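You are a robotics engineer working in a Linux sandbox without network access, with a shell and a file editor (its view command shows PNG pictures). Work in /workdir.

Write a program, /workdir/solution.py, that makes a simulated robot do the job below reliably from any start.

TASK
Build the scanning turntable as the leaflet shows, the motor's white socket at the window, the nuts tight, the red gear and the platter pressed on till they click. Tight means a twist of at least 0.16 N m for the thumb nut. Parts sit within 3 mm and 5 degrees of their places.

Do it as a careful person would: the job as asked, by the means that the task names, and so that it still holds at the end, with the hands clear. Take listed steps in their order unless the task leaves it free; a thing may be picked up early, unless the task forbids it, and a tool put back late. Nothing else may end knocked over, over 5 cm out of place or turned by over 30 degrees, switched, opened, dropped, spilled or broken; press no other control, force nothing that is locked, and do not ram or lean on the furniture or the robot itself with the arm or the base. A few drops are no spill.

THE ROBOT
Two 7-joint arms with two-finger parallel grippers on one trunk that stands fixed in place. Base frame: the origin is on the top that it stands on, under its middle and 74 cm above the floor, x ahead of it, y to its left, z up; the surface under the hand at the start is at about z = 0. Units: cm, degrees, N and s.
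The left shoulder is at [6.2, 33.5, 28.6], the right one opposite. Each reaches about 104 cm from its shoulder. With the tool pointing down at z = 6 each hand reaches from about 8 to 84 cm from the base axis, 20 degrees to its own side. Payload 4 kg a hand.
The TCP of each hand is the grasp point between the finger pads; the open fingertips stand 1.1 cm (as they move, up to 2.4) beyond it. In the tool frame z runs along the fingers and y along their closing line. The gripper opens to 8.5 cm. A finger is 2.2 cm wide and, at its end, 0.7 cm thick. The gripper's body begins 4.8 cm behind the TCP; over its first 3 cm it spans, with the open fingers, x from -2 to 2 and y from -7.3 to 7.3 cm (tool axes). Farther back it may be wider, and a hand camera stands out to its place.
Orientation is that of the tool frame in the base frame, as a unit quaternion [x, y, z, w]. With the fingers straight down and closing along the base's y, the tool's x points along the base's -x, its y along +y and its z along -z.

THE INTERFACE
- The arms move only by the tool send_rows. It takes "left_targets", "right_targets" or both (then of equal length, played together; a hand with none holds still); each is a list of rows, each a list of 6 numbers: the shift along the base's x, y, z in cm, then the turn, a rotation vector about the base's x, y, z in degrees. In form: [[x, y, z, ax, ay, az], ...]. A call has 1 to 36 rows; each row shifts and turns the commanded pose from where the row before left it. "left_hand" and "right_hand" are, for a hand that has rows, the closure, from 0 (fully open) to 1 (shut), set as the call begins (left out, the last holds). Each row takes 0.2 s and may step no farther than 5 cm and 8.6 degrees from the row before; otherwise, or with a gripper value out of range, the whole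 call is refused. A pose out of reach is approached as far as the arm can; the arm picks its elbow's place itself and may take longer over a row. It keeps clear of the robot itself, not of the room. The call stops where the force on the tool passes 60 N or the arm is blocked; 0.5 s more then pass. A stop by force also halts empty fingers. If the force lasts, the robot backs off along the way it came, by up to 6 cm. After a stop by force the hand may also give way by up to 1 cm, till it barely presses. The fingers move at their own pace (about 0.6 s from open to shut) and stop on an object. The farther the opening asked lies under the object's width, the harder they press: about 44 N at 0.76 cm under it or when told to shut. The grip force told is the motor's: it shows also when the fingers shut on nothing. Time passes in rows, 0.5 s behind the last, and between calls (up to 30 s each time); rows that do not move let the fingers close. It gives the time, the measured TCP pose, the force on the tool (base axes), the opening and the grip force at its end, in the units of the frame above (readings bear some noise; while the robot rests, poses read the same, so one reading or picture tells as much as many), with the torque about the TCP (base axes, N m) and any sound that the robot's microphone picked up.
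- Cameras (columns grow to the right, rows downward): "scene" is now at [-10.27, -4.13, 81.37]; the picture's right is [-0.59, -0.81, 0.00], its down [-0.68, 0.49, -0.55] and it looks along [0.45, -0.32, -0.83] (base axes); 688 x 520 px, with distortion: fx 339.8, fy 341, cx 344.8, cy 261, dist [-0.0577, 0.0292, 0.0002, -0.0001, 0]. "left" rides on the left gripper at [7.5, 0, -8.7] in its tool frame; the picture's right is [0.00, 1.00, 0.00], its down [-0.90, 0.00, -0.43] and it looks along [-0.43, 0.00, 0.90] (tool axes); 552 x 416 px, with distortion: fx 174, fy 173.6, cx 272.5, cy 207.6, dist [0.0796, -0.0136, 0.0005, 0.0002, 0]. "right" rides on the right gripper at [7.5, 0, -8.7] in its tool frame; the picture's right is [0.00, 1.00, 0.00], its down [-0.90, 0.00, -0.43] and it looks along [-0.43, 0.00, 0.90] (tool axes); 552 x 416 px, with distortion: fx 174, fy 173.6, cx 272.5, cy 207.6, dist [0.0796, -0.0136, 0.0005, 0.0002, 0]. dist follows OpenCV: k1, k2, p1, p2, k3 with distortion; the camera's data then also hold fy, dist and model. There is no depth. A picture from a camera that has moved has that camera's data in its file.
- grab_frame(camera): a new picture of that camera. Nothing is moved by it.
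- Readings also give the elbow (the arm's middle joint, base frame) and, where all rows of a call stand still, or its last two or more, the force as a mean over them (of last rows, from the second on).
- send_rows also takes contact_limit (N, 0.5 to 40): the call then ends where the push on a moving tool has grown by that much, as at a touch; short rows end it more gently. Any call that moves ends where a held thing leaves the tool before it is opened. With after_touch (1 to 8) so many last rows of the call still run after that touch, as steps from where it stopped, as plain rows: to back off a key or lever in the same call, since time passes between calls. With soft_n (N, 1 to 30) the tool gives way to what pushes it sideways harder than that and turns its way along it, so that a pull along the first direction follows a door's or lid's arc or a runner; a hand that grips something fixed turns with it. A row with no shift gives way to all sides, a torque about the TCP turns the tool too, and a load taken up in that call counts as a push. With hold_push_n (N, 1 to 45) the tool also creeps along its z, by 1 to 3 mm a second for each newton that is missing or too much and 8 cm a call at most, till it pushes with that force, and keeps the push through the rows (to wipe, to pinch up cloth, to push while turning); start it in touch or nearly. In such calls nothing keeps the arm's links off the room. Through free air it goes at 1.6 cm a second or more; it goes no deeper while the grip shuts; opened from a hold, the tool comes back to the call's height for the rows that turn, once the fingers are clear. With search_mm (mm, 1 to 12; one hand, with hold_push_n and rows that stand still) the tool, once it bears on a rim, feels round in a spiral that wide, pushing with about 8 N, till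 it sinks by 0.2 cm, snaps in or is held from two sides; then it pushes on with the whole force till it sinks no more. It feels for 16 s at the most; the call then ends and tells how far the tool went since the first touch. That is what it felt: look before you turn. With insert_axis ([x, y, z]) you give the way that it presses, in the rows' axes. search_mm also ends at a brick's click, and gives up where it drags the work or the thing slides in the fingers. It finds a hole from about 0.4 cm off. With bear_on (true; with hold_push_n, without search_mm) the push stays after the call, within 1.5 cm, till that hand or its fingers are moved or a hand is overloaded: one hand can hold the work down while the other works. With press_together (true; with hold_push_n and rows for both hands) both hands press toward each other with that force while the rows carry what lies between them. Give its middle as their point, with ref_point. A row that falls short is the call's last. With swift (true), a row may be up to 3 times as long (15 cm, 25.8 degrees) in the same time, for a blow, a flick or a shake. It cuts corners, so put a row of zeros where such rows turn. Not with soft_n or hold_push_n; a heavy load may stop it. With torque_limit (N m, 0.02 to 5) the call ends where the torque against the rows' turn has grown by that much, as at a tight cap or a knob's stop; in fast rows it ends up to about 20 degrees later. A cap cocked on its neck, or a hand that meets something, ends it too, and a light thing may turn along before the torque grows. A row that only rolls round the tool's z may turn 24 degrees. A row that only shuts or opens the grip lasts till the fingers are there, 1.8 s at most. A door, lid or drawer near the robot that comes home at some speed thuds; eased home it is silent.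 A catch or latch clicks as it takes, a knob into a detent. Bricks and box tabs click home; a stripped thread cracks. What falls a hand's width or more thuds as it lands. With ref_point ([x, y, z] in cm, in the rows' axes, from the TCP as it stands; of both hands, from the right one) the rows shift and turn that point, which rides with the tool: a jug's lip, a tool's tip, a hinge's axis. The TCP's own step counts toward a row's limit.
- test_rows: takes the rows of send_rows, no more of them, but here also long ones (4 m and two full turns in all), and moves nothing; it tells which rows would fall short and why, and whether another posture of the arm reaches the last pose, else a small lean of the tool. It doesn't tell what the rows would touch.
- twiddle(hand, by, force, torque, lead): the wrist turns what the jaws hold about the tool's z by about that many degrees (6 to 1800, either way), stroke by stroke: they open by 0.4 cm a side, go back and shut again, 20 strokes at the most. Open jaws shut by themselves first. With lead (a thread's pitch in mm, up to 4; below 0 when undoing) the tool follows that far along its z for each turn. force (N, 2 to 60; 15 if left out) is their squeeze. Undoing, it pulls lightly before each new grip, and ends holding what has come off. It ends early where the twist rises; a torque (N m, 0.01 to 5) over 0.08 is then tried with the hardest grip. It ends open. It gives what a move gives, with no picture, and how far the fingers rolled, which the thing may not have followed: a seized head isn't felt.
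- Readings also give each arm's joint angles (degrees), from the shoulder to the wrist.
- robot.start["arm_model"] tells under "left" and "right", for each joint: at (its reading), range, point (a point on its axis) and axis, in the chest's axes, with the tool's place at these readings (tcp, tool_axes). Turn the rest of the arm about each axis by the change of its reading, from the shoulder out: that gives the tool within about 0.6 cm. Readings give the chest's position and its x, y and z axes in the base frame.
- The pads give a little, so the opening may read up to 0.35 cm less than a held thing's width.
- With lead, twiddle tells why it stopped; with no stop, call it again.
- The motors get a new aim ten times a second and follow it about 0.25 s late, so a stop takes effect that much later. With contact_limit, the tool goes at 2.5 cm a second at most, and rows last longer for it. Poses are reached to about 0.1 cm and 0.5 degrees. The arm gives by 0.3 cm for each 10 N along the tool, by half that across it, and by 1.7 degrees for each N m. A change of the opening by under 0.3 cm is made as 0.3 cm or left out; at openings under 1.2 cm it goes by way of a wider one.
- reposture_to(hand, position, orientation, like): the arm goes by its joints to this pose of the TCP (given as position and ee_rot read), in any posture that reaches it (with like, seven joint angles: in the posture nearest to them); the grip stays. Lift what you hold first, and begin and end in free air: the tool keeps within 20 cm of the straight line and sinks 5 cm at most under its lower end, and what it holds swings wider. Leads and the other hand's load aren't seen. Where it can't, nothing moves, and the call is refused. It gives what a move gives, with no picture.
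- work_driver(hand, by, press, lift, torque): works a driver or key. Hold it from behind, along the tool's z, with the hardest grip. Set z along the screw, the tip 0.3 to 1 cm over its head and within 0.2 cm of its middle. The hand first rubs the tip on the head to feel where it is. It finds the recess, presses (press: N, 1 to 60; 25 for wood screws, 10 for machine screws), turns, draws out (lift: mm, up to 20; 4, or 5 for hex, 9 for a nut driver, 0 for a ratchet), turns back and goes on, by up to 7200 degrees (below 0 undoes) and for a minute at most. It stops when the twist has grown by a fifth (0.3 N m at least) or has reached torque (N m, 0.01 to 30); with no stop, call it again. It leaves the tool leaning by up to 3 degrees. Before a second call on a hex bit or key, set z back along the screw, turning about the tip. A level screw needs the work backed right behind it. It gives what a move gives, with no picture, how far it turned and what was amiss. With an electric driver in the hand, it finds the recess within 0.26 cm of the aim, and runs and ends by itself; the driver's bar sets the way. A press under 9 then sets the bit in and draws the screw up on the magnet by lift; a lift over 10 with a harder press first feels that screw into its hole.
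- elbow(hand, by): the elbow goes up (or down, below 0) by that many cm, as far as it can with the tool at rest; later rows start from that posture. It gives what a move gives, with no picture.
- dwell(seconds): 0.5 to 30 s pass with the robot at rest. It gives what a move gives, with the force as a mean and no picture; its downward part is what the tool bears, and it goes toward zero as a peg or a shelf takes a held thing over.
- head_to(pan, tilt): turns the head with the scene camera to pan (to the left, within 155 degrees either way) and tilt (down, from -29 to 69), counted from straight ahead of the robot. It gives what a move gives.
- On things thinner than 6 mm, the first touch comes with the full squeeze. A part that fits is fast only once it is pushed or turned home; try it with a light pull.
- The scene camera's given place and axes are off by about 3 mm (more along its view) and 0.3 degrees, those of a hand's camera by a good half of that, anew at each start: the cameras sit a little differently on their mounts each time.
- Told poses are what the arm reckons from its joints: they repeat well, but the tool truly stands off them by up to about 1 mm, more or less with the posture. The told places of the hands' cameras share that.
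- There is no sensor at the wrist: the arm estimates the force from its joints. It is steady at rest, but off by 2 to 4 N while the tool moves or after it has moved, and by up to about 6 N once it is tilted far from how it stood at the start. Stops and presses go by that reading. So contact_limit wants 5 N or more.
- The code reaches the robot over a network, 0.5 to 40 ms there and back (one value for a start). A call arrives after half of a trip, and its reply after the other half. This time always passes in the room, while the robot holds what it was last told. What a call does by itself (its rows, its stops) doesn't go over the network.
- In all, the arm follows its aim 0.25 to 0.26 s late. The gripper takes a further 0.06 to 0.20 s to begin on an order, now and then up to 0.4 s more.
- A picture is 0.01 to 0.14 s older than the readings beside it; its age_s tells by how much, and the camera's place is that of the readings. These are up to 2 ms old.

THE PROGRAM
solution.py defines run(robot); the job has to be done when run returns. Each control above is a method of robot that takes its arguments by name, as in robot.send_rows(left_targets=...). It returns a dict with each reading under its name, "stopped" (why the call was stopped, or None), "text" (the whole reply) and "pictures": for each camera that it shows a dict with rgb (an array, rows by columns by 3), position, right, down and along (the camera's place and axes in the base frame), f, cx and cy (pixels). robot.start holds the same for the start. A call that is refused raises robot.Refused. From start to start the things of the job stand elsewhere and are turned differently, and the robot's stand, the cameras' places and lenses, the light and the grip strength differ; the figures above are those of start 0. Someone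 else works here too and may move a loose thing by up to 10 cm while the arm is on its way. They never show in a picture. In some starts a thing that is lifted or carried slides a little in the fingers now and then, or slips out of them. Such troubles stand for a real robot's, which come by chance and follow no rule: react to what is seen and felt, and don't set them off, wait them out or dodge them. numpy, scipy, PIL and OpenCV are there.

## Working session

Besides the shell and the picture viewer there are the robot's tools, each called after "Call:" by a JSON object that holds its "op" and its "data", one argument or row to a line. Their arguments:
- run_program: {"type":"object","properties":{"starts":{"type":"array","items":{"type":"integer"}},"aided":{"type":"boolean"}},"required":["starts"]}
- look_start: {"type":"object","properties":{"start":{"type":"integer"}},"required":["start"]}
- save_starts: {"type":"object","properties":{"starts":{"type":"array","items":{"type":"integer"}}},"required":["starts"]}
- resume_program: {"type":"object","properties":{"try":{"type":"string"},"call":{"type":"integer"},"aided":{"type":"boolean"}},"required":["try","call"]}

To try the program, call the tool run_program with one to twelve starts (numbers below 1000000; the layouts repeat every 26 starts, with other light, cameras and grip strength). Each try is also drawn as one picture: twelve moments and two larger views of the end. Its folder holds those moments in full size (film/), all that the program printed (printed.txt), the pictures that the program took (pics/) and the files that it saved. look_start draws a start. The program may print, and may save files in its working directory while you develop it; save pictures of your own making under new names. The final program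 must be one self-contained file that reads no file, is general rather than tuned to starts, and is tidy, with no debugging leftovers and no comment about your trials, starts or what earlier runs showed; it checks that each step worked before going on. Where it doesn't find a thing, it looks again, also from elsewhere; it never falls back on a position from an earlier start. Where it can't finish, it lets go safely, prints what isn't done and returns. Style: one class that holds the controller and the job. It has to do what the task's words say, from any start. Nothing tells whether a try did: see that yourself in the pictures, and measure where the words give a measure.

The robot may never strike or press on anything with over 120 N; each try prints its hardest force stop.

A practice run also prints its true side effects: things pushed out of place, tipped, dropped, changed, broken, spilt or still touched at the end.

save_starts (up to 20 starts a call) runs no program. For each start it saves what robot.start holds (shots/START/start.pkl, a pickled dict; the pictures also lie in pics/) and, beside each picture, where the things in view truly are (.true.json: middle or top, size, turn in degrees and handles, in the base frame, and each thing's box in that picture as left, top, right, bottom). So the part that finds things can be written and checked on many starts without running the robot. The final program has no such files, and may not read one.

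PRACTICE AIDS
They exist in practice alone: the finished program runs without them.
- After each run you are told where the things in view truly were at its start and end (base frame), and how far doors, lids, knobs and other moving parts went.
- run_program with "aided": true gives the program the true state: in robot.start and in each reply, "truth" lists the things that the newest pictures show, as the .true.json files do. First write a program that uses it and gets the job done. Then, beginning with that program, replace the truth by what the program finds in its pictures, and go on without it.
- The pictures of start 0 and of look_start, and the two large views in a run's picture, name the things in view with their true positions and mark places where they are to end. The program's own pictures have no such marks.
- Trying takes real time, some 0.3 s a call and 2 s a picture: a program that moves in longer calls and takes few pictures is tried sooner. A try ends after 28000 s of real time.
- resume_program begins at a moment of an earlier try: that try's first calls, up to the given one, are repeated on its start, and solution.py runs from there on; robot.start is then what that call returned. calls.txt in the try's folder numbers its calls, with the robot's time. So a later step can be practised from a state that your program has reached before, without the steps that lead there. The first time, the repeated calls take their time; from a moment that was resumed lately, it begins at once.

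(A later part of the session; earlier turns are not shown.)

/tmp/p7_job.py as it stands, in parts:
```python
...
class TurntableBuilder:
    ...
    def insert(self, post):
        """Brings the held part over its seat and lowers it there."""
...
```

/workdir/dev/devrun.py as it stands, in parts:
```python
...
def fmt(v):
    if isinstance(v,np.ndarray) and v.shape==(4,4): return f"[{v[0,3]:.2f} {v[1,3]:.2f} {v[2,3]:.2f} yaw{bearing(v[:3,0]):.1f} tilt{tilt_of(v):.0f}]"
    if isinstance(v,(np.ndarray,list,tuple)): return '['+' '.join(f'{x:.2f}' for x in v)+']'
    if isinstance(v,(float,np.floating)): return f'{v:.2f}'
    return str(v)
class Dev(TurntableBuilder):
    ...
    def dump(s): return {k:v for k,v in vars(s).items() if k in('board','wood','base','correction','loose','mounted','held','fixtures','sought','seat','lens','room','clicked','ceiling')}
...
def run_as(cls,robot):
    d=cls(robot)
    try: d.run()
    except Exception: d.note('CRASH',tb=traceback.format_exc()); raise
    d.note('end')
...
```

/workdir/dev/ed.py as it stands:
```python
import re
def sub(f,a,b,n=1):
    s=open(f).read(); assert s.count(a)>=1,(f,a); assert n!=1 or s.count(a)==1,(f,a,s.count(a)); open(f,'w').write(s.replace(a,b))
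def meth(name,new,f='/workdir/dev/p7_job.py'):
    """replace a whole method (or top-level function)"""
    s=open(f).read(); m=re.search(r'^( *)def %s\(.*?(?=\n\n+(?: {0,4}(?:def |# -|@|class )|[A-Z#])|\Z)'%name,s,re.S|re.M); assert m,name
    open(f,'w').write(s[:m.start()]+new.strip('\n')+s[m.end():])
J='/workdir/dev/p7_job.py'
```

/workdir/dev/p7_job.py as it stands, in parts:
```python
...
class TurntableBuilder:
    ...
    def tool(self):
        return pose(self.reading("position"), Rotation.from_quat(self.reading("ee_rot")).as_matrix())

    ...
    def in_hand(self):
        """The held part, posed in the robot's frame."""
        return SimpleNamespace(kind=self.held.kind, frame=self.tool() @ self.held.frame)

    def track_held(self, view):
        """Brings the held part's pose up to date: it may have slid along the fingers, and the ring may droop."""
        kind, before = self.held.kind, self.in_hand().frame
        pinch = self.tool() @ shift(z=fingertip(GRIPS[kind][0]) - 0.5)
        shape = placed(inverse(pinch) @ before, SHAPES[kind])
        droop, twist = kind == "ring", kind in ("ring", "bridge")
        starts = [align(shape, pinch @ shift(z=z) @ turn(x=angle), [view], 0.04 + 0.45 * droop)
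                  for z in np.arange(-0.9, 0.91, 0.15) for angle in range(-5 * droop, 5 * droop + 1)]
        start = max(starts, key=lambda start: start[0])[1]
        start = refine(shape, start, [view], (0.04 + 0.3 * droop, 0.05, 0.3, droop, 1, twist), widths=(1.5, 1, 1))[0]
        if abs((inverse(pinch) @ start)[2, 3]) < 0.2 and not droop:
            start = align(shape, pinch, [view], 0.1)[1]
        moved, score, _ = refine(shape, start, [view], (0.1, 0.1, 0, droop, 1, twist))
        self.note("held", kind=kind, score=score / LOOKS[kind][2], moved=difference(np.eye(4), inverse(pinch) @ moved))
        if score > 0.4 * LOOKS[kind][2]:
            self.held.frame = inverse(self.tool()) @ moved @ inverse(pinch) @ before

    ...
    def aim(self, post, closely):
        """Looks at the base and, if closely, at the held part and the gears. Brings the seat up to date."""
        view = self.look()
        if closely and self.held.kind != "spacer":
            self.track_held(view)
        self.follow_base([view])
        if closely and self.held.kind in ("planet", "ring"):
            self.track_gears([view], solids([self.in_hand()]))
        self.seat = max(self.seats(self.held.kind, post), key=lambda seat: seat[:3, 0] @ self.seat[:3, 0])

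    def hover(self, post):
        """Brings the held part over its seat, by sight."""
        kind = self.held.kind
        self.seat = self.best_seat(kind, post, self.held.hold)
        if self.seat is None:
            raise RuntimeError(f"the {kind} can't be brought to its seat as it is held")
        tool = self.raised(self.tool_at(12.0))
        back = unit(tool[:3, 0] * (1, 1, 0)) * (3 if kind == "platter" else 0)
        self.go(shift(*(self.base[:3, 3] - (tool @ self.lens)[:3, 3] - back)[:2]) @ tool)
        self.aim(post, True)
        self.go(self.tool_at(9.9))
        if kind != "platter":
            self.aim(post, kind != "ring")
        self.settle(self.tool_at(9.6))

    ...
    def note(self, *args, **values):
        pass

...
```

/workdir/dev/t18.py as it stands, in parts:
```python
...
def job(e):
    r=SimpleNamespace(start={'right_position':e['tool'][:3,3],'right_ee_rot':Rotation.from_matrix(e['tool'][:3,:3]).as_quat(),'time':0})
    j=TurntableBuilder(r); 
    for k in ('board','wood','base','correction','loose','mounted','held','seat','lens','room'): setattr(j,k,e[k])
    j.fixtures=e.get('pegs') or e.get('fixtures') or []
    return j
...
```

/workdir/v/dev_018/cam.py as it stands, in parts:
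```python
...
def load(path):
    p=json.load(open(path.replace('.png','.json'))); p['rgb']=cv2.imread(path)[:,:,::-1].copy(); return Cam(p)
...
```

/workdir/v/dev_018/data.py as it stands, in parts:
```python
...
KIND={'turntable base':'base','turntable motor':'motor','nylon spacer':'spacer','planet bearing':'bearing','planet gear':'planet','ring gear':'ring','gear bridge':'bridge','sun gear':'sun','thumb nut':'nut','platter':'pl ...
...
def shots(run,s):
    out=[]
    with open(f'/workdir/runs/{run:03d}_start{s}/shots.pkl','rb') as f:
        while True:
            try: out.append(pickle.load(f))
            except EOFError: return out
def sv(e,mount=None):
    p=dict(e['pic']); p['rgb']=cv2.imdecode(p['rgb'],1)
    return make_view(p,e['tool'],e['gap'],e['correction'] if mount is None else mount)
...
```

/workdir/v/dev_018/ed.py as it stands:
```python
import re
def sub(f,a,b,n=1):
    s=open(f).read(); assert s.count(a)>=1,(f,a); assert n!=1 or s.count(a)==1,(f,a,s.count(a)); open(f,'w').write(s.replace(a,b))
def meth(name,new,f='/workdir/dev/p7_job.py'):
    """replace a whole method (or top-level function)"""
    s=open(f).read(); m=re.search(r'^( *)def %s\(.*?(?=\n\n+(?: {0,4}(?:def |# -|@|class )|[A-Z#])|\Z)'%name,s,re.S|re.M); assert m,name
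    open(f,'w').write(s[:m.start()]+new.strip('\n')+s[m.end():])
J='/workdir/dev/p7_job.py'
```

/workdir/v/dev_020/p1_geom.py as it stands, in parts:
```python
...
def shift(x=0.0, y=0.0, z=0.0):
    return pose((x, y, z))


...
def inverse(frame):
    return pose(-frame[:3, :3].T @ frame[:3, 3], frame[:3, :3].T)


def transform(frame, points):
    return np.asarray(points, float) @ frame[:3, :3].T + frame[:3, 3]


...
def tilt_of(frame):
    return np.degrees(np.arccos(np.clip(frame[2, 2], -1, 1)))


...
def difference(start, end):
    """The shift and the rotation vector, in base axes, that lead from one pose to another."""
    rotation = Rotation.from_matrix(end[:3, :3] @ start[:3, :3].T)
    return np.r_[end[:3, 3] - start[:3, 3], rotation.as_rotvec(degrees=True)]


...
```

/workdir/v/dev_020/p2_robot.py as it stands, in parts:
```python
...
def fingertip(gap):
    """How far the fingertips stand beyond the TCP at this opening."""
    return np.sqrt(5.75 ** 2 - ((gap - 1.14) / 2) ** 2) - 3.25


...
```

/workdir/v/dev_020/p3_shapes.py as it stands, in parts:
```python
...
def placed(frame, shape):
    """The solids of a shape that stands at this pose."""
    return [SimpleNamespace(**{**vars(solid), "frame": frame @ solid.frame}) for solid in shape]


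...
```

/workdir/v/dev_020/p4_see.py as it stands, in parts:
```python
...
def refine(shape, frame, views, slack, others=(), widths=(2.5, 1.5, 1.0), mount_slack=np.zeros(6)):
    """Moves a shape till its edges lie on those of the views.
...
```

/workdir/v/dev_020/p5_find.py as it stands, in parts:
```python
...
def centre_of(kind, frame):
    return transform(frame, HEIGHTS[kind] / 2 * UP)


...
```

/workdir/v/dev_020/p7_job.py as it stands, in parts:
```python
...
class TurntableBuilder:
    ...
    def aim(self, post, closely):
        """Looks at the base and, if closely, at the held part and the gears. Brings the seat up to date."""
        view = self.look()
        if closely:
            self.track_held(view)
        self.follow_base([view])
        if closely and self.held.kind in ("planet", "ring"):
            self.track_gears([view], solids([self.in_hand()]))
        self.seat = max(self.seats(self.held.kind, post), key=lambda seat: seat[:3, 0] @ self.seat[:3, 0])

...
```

```bash
cd /workdir/dev; cat data.py | head -40; cat > t22.py <<'EOF'
from t18 import *
import copy,sys,collections
# score profile along z of held parts at the first aim
out=[]
for run,s in [(21,78)]+[(20,x) for x in (105,109,110,112,115,116,118,120,122,123,125,128)]:
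  A=shots(run,s)
  for i,g in enumerate(A):
    if g['held'] is None or g['who'][-3:]!=['hover','aim','look'] or A[i-1]['who'][-2:]!=['take','look']: continue
    h=g['held']; k=h.kind
    if k=='ring' and run==20: continue
    for q in (i,i+1):
        g=A[q]
        if g['held'] is None or g['who'][-3:]!=['hover','aim','look']: break
        w=1.4 if k=='ring' else GRIPS[k][0]
        v=sv(g); pinch=g['tool']@shift(z=fingertip(w)-.5); before=g['tool']@h.frame; shape=placed(inverse(pinch)@before,SHAPES[k])
        ts=[t for t in g['truth'] if KIND[t['name']]==k]; c=centre_of(k,before)
        if k=='motor': c=transform(before,(0,-.3,3.1))
        if k=='bridge': c=None
        t=min(ts,key=lambda t:np.linalg.norm(t['centre']-centre_of(k,before))) if ts else None
        td=g['tool'][:3,:3].T@(t['centre']-centre_of(k,before)) if t and np.linalg.norm(t['centre']-centre_of(k,before))<2 else np.full(3,np.nan)
        fits=[]
        for z in np.arange(-1.35,1.36,.15):
            m,sc,_=refine(shape,pinch@shift(z=z),[v],(.02,.05,.05,.3*(k=='ring'),.3,.3*(k in('ring','bridge'))),widths=(1.5,1.))
            fits.append([z,sc/LOOKS[k][2],*difference(np.eye(4),inverse(pinch)@m)])
        out.append(dict(run=run,s=s,q=q,second=q>i,kind=k,true=td,fits=np.array(fits),lean=180-tilt_of(g['tool'])))
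pickle.dump(out,open('t22.pkl','wb')); print(len(out))
EOF
time python t22.py
```

```text
from lib import *
STARTS=[29,34,47,32,38,44,46,45]
def data(s,run='015'):
    d=pickle.load(open(f'/workdir/runs/{run}_start{s}/log.pkl','rb'))
    files=[f for f in sorted(glob.glob(f'/workdir/runs/{run}_start{s}/pics/*_right.png')) if '/000_' not in f]
    assert len(files)==len(d['log'])
    for f,e in zip(files,d['log']): e['file']=f
    return d
def picture(path):
    p=json.load(open(path[:-4]+'.json')); p['rgb']=cv2.imread(path)[:,:,::-1]; return p
def view_of(e,mount=np.eye(4)): return make_view(picture(e['file']),e['tool'],e['gap'],mount)
KIND={'turntable base':'base','turntable motor':'motor','nylon spacer':'spacer','planet bearing':'bearing','planet gear':'planet','ring gear':'ring','gear bridge':'bridge','sun gear':'sun','thumb nut':'nut','platter':'platter','turntable platter':'platter'}
def true_pose(t):
    k=KIND[t['name']]; T=shift(*t['centre'][:2],t['foot_top_z'][0])@turn(z=t['yaw'])
    if k=='motor': T=T@shift(y=.3)
    if k=='bridge': T=T@shift(y=-.94)
    return T
def overlay(view,shape,frame,half,K,others=(),draw=True,gain=1):
    c=project(view,transform(frame,[0,0,max(s.high for s in shape)/2]))
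    M=np.array([[K,0,half*K-c[0]*K],[0,K,half*K-c[1]*K]],float)
    im=np.clip(cv2.warpAffine(view.rgb*(0.6+.4*view.clear[...,None])*gain,M,(int(2*half*K),)*2,flags=cv2.INTER_CUBIC),0,255).astype('u1')
    if draw:
        p,a=edges_seen(placed(frame,shape),view,others)
        for q in project(view,p)@M[:,:2].T+M[:,2]: cv2.circle(im,tuple(np.int32(q*4+.5)),3,(0,255,255),-1,cv2.LINE_AA,2)
    return im
def sheet(path,ims,cols):
    ims=list(ims)
    while len(ims)%cols: ims.append(ims[0]*0)
    save(path,np.vstack([np.hstack(ims[i:i+cols]) for i in range(0,len(ims),cols)]))
def label(im,t):
    im=np.ascontiguousarray(im); cv2.putText(im,t,(3,14),0,.45,(255,0,255),1,cv2.LINE_AA); return im
def shots(run,s):
    out=[]
    with open(f'/workdir/runs/{run:03d}_start{s}/shots.pkl','rb') as f:
        while True:
            try: out.append(pickle.load(f))
            except EOFError: return out
def sv(e,mount=None):
    p=dict(e['pic']); p['rgb']=cv2.imdecode(p['rgb'],1)
    return make_view(p,e['tool'],e['gap'],e['correction'] if mount is None else mount)
375
real	0m41.892s
user	0m41.288s
sys	0m0.691s
```

```bash
cd /workdir/dev; cat > t23.py <<'EOF'
import pickle,numpy as np,collections
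R=pickle.load(open('t22.pkl','rb'))
K=collections.defaultdict(list)
for r in R:
    f=r['fits']; z=f[:,4]; sc=f[:,1]; k=r['kind']
    def est(s):  # believed pose is s too far up
        ok=(f[:,0]+s>-.8)&(f[:,0]+s<.8); b=np.flatnonzero(ok)[sc[ok].argmax()]; i0=abs(f[:,0]+s).argmin()
        return z[b]+s,sc[b],sc[b]-sc[i0]
    tz=r['true'][2]; K[k].append((tz,*est(0),*est(.3),*est(.6),r['second']))
    e=est(0)
    if (abs(e[0])>.2 or abs(tz)>.22) and k!='spacer': print(r['run'],r['s'],r['q'],k,'2nd' if r['second'] else '',f'lean{r["lean"]:.0f} true {tz:.2f} est {e[0]:.2f} score {e[1]:.2f} gain {e[2]:.2f}')
for k,v in K.items():
    v=np.array(v,float); v=v[~(abs(v[:,0])>.2)]
    P=lambda c:np.nanpercentile(v[:,c],[5,50,95]).round(2)
    print(k,len(v),'z',P(1),'sc',P(2),'gain',P(3),'| .3: gain',P(6),'| .6: z',P(7),'gain',P(9))
EOF
python t23.py
```

```text
21 78 74 ring  lean0 true 0.33 est 0.41 score 0.79 gain 0.22
21 78 75 ring 2nd lean1 true 0.30 est 0.32 score 0.89 gain 0.27
20 105 74 bearing  lean0 true -0.02 est -0.29 score 1.11 gain 0.53
20 105 75 bearing 2nd lean0 true -0.07 est -0.26 score 1.05 gain 0.31
20 105 161 nut  lean0 true nan est 0.43 score 0.82 gain 0.68
20 110 128 planet  lean0 true -0.40 est -0.30 score 0.56 gain 0.37
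20 110 129 planet 2nd lean0 true -0.43 est -0.43 score 0.70 gain 0.48
20 110 193 nut 2nd lean0 true -0.22 est -0.30 score 0.86 gain 0.74
20 112 163 bridge 2nd lean1 true 0.27 est 0.19 score 0.44 gain 0.07
20 112 170 nut  lean0 true nan est 0.27 score 0.92 gain 0.65
20 115 132 nut 2nd lean0 true 0.31 est 0.19 score 1.10 gain 0.58
20 116 34 motor 2nd lean1 true -0.03 est -0.20 score 1.33 gain 0.41
20 118 80 bearing  lean0 true 0.24 est 0.27 score 1.04 gain 0.36
20 122 27 sun  lean0 true -0.12 est -0.29 score 1.08 gain 0.79
20 123 136 nut 2nd lean0 true -0.07 est 0.28 score 1.06 gain 0.53
20 123 152 nut 2nd lean0 true nan est -0.27 score 0.93 gain 0.65
20 128 148 nut 2nd lean0 true -0.10 est -0.26 score 0.88 gain 0.41
ring 16 z [-0.11  0.    0.16] sc [0.74 0.88 0.93] gain [0.   0.   0.09] | .3: gain [0.12 0.24 0.35] | .6: z [0.49 0.6  0.76] gain [0.26 0.39 0.44]
motor 24 z [-0.19 -0.04  0.14] sc [0.81 1.27 1.36] gain [0.   0.   0.36] | .3: gain [0.03 0.76 1.1 ] | .6: z [0.41 0.56 0.74] gain [0.61 1.04 1.19]
sun 25 z [-0.15 -0.01  0.12] sc [1.03 1.11 1.43] gain [0.   0.   0.44] | .3: gain [0.41 1.16 1.54] | .6: z [0.45 0.59 0.72] gain [0.59 0.81 1.36]
spacer 74 z [-0.15  0.    0.15] sc [0.46 0.84 1.21] gain [0.   0.   0.41] | .3: gain [0.16 0.54 0.87] | .6: z [0.45 0.6  0.75] gain [0.45 0.89 1.24]
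bearing 70 z [-0.16 -0.    0.16] sc [0.93 1.11 1.23] gain [0.   0.01 0.32] | .3: gain [0.07 0.47 0.6 ] | .6: z [0.44 0.6  0.76] gain [0.44 0.65 0.78]
planet 66 z [-0.16 -0.01  0.14] sc [0.57 0.82 1.06] gain [0.   0.   0.15] | .3: gain [0.06 0.45 0.79] | .6: z [0.44 0.59 0.74] gain [0.44 0.61 0.8 ]
bridge 19 z [-0.16 -0.02  0.07] sc [0.77 0.83 0.92] gain [0.   0.01 0.07] | .3: gain [0.01 0.31 0.53] | .6: z [0.44 0.58 0.67] gain [0.45 0.59 0.73]
nut 63 z [-0.17 -0.02  0.17] sc [0.82 1.04 1.2 ] gain [0.   0.   0.52] | .3: gain [0.03 0.68 1.07] | .6: z [0.43 0.58 0.77] gain [0.75 1.05 1.24]
platter 10 z [-0.17 -0.14 -0.05] sc [0.99 1.13 1.16] gain [0.   0.05 0.23] | .3: gain [0.02 0.07 0.27] | .6: z [0.43 0.46 0.55] gain [0.47 0.57 0.69]
```

```bash
cd /workdir/dev; python - <<'EOF'
from ed import *
meth('track_held','''
    def track_held(self, view):
        """Brings the held part's pose up to date; it may have slid along the fingers."""
        kind, before = self.held.kind, self.in_hand().frame
        pinch = self.tool() @ shift(z=fingertip(GRIPS[kind][0]) - 0.5)
        shape = placed(inverse(pinch) @ before, SHAPES[kind])
        turns = (0.3 * (kind == "ring"), 0.5, 0.5 * (kind in ("ring", "bridge")))
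        fits = [refine(shape, pinch @ shift(z=z), [view], (0.02, 0.05, 0.05, *turns), widths=(1.5, 1))
                for z in np.arange(-0.75, 0.76, 0.15)]
        slid = (inverse(pinch) @ max(fits, key=lambda fit: fit[1])[0])[2, 3]
        moved, score, _ = refine(shape, pinch @ shift(z=0 if -0.35 < slid < 0.2 else slid), [view], (0.1, 0.1, 0, *turns))
        self.note("held", kind=kind, score=score / LOOKS[kind][2], slid=slid, moved=difference(np.eye(4), inverse(pinch) @ moved))
        if score > 0.4 * LOOKS[kind][2]:
            self.held.frame = inverse(self.tool()) @ moved @ inverse(pinch) @ before
''')
sub(J,'if closely and self.held.kind != "spacer":','if closely:')
sub(J,'self.aim(post, kind != "ring")','self.aim(post, True)')
EOF
cd ../runs; grep -h -B3 -A1 "TROUBLE" 018_start81/notes.txt | cut -c1-170 | tail -40; python - <<'EOF'
import cv2,glob,numpy as np
ims=[]
for r in ('020_start116','018_start81'):
    fs=sorted(glob.glob(f'/workdir/runs/{r}/pics/*_right.png')); print(r,len(fs))
    im=cv2.imread(f'/workdir/runs/{r}/film.png'); print(im.shape); h=im.shape[0]; ims.append(im[int(h*.55):])
cv2.imwrite('/workdir/dev/o.png',np.vstack(ims))
EOF
```

```text
577 c495 #110 teeth kind=planet clear=0.89 turn=-0.72
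577 c495 #110 teeth kind=planet clear=0.88 turn=0.48
577 c495 #110 === ring post=None cpu=45.70
585 c501 #113 TROUBLE what=the ring is no longer where it was seen
603 c521 #123 base score=0.55 moved=[-0.01 -0.02 -0.14]
--
689 c581 #135 base score=0.44 moved=[-0.03 -0.01 0.16]
704 c589 #135 TRIAL strat=1 mag=0.00 yaw=0 foot=5.64 force=[2.00 -1.00 0.90] stop=True
707 c593 #136 held kind=ring score=0.58 moved=[0.00 -0.08 -0.00 -0.49 -0.42 0.01] far=0.71 way=0.67 true=d[0.03 0.29 -0.78]tilt7yaw13.0
707 c593 #136 TROUBLE what=the ring has slid in the fingers
710 c594 #136 EVENT control=send_rows stopped=stopped in row 9 (right hand): the held thing left the tool; the commanded pose is now the measured one heard=None tool=[73.
710 c594 #136 TROUBLE what=the ring slipped out of the fingers
714 c598 #138 base score=0.47 moved=[0.06 0.01 -0.01]
--
774 c644 #160 last look kind=ring score=0.43 moved=[0.10 0.10]
780 c650 #160 grip kind=ring gap=0.40 off=[-0.08 0.08 0.11]
781 c651 #160 EVENT control=send_rows stopped=stopped in row 4 (right hand): the held thing left the tool; the commanded pose is now the measured one heard=None tool=[69.
781 c651 #160 TROUBLE what=the ring slipped out of the fingers
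785 c655 #162 base score=0.48 moved=[-0.00 -0.00 0.36]
--
1274 c1026 #233 base score=0.55 moved=[-0.02 -0.03 -0.20]
1285 c1036 #233 lowered kind=platter foot=7.20 off=[0.01 0.04] force=[-0.50 -0.60 0.20]
1302 c1037 #233 searched foot=7.21 off=[0.06 -0.10] text=None
1302 c1037 #233 TROUBLE what=the platter did not go onto its seat
1305 c1041 #234 held kind=platter score=1.02 moved=[0.04 -0.03 0.00 0.34 -0.57 0.00] far=1.13 way=0.21 true=None
020_start116 220
(1000, 1280, 3)
018_start81 239
(1000, 1280, 3)
```

View /workdir/dev/o.png

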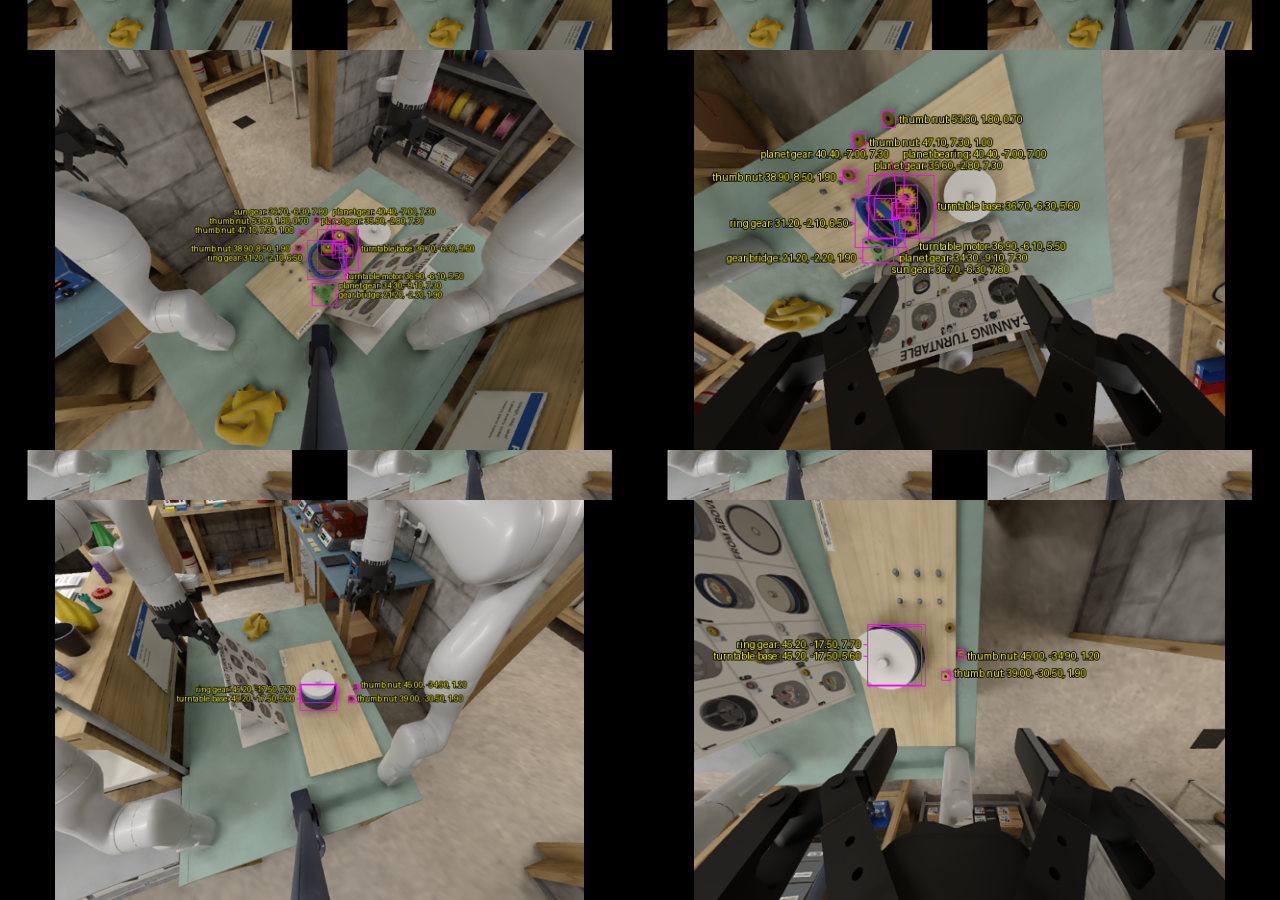

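```bash
cd /workdir/dev; cat > ../solution.py <<'EOF'
import sys; sys.path.insert(0,'/workdir/dev')
import devrun
def run(robot):
    devrun.run_as(devrun.Dev,robot)
EOF
cat > t24.py <<'EOF'
from t18 import *
import copy
for run,s in ((21,78),(20,110)):
  A=shots(run,s)
  for i,g in enumerate(A):
    if g['held'] is not None and g['who'][-3:]==['hover','aim','look'] and (run==21 or g['held'].kind in('planet','nut')) and g['held'].kind!='ring' or run==21 and g['who'][-3:]==['hover','aim','look'] and A[i-1]['who'][-2:]==['take','look']:
        j=job(g); j.held=copy.deepcopy(g['held']); j.note=lambda t,**k:print(run,i,*(f'{a}={devrun.fmt(b)}' for a,b in k.items())); j.track_held(sv(g))
EOF
python t24.py | head -24; python mock.py 3 21 2>&1 | cut -c1-200
```

```text
21 4 kind=ring score=0.75 slid=-0.03 moved=[-0.00 0.03 0.00 -0.18 -0.34 -0.04]
21 16 kind=ring score=0.82 slid=0.11 moved=[-0.03 0.07 0.00 0.55 -0.04 -0.22]
21 28 kind=ring score=0.87 slid=-0.10 moved=[-0.03 -0.08 0.00 0.16 -0.13 -0.08]
21 42 kind=ring score=0.91 slid=0.03 moved=[-0.02 -0.11 0.00 -0.23 -0.51 -0.08]
21 54 kind=ring score=0.93 slid=0.03 moved=[0.01 -0.08 0.00 -0.35 -0.43 0.20]
21 66 kind=ring score=0.84 slid=0.16 moved=[-0.06 0.09 0.00 0.68 -0.02 0.17]
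21 74 kind=ring score=0.84 slid=0.41 moved=[-0.05 0.02 0.41 -0.21 -0.52 0.16]
21 86 kind=ring score=0.91 slid=0.01 moved=[-0.07 -0.08 0.00 -0.30 0.07 -0.01]
21 98 kind=ring score=0.80 slid=-0.11 moved=[-0.06 0.07 0.00 0.38 0.11 -0.35]
20 108 kind=planet score=0.99 slid=-0.11 moved=[-0.04 0.03 0.00 0.00 -0.14 0.00]
20 109 kind=planet score=0.98 slid=-0.03 moved=[-0.03 0.02 0.00 0.00 -0.13 -0.00]
20 116 kind=planet score=0.66 slid=-0.01 moved=[-0.01 -0.01 0.00 0.00 -0.02 0.00]
20 117 kind=planet score=0.70 slid=-0.12 moved=[-0.05 -0.01 0.00 0.00 -0.03 0.00]
20 128 kind=planet score=0.45 slid=-0.30 moved=[-0.10 0.08 -0.00 0.00 0.04 -0.00]
20 129 kind=planet score=0.56 slid=-0.03 moved=[-0.05 0.02 -0.00 0.00 -0.07 -0.00]
20 134 kind=planet score=0.69 slid=0.01 moved=[0.08 0.08 0.00 -0.00 -0.01 -0.00]
20 135 kind=planet score=0.81 slid=-0.12 moved=[-0.05 -0.01 0.00 -0.00 0.01 -0.00]
20 178 kind=nut score=1.12 slid=-0.02 moved=[-0.03 0.03 0.00 0.00 -0.01 0.00]
20 179 kind=nut score=1.07 slid=-0.01 moved=[-0.02 -0.01 0.00 -0.00 -0.02 0.00]
20 184 kind=nut score=0.98 slid=-0.02 moved=[-0.03 -0.02 0.00 -0.00 -0.00 -0.00]
20 185 kind=nut score=1.02 slid=-0.01 moved=[-0.02 0.03 0.00 -0.00 0.00 -0.00]
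20 192 kind=nut score=0.93 slid=-0.15 moved=[-0.12 0.01 -0.00 -0.00 0.01 0.00]
20 193 kind=nut score=0.89 slid=-0.14 moved=[-0.10 -0.01 0.00 -0.00 -0.01 -0.00]
20 214 kind=nut score=0.91 slid=0.12 moved=[0.05 -0.00 0.00 0.00 0.01 -0.00]
layout 3
    planet relay way=[-30.00 0.35 0.00] pick=[79.09 -27.33 3.71 yaw-0.3 tilt172] put=[69.93 -29.38 3.89 yaw0.0 tilt150]
    nut relay way=[-54.00 0.35 0.00] pick=[44.88 -36.79 2.84 yaw-90.5 tilt144] put=[49.65 -32.52 3.79 yaw30.0 tilt126]
The turntable is built.
   pl12 pl8 ri12 nu6 nu36 272s cpu7
layout 21
    nut relay way=[42.00 -0.35 0.00] pick=[41.30 -36.10 2.82 yaw-0.0 tilt138] put=[49.17 -31.56 3.82 yaw30.0 tilt132]
    nut relay way=[-48.00 0.35 0.00] pick=[52.75 -29.49 3.95 yaw30.0 tilt138] put=[49.72 -31.24 3.92 yaw30.0 tilt132]
The turntable is built.
   pl6 ri18 nu42 nu42 276s cpu7
```

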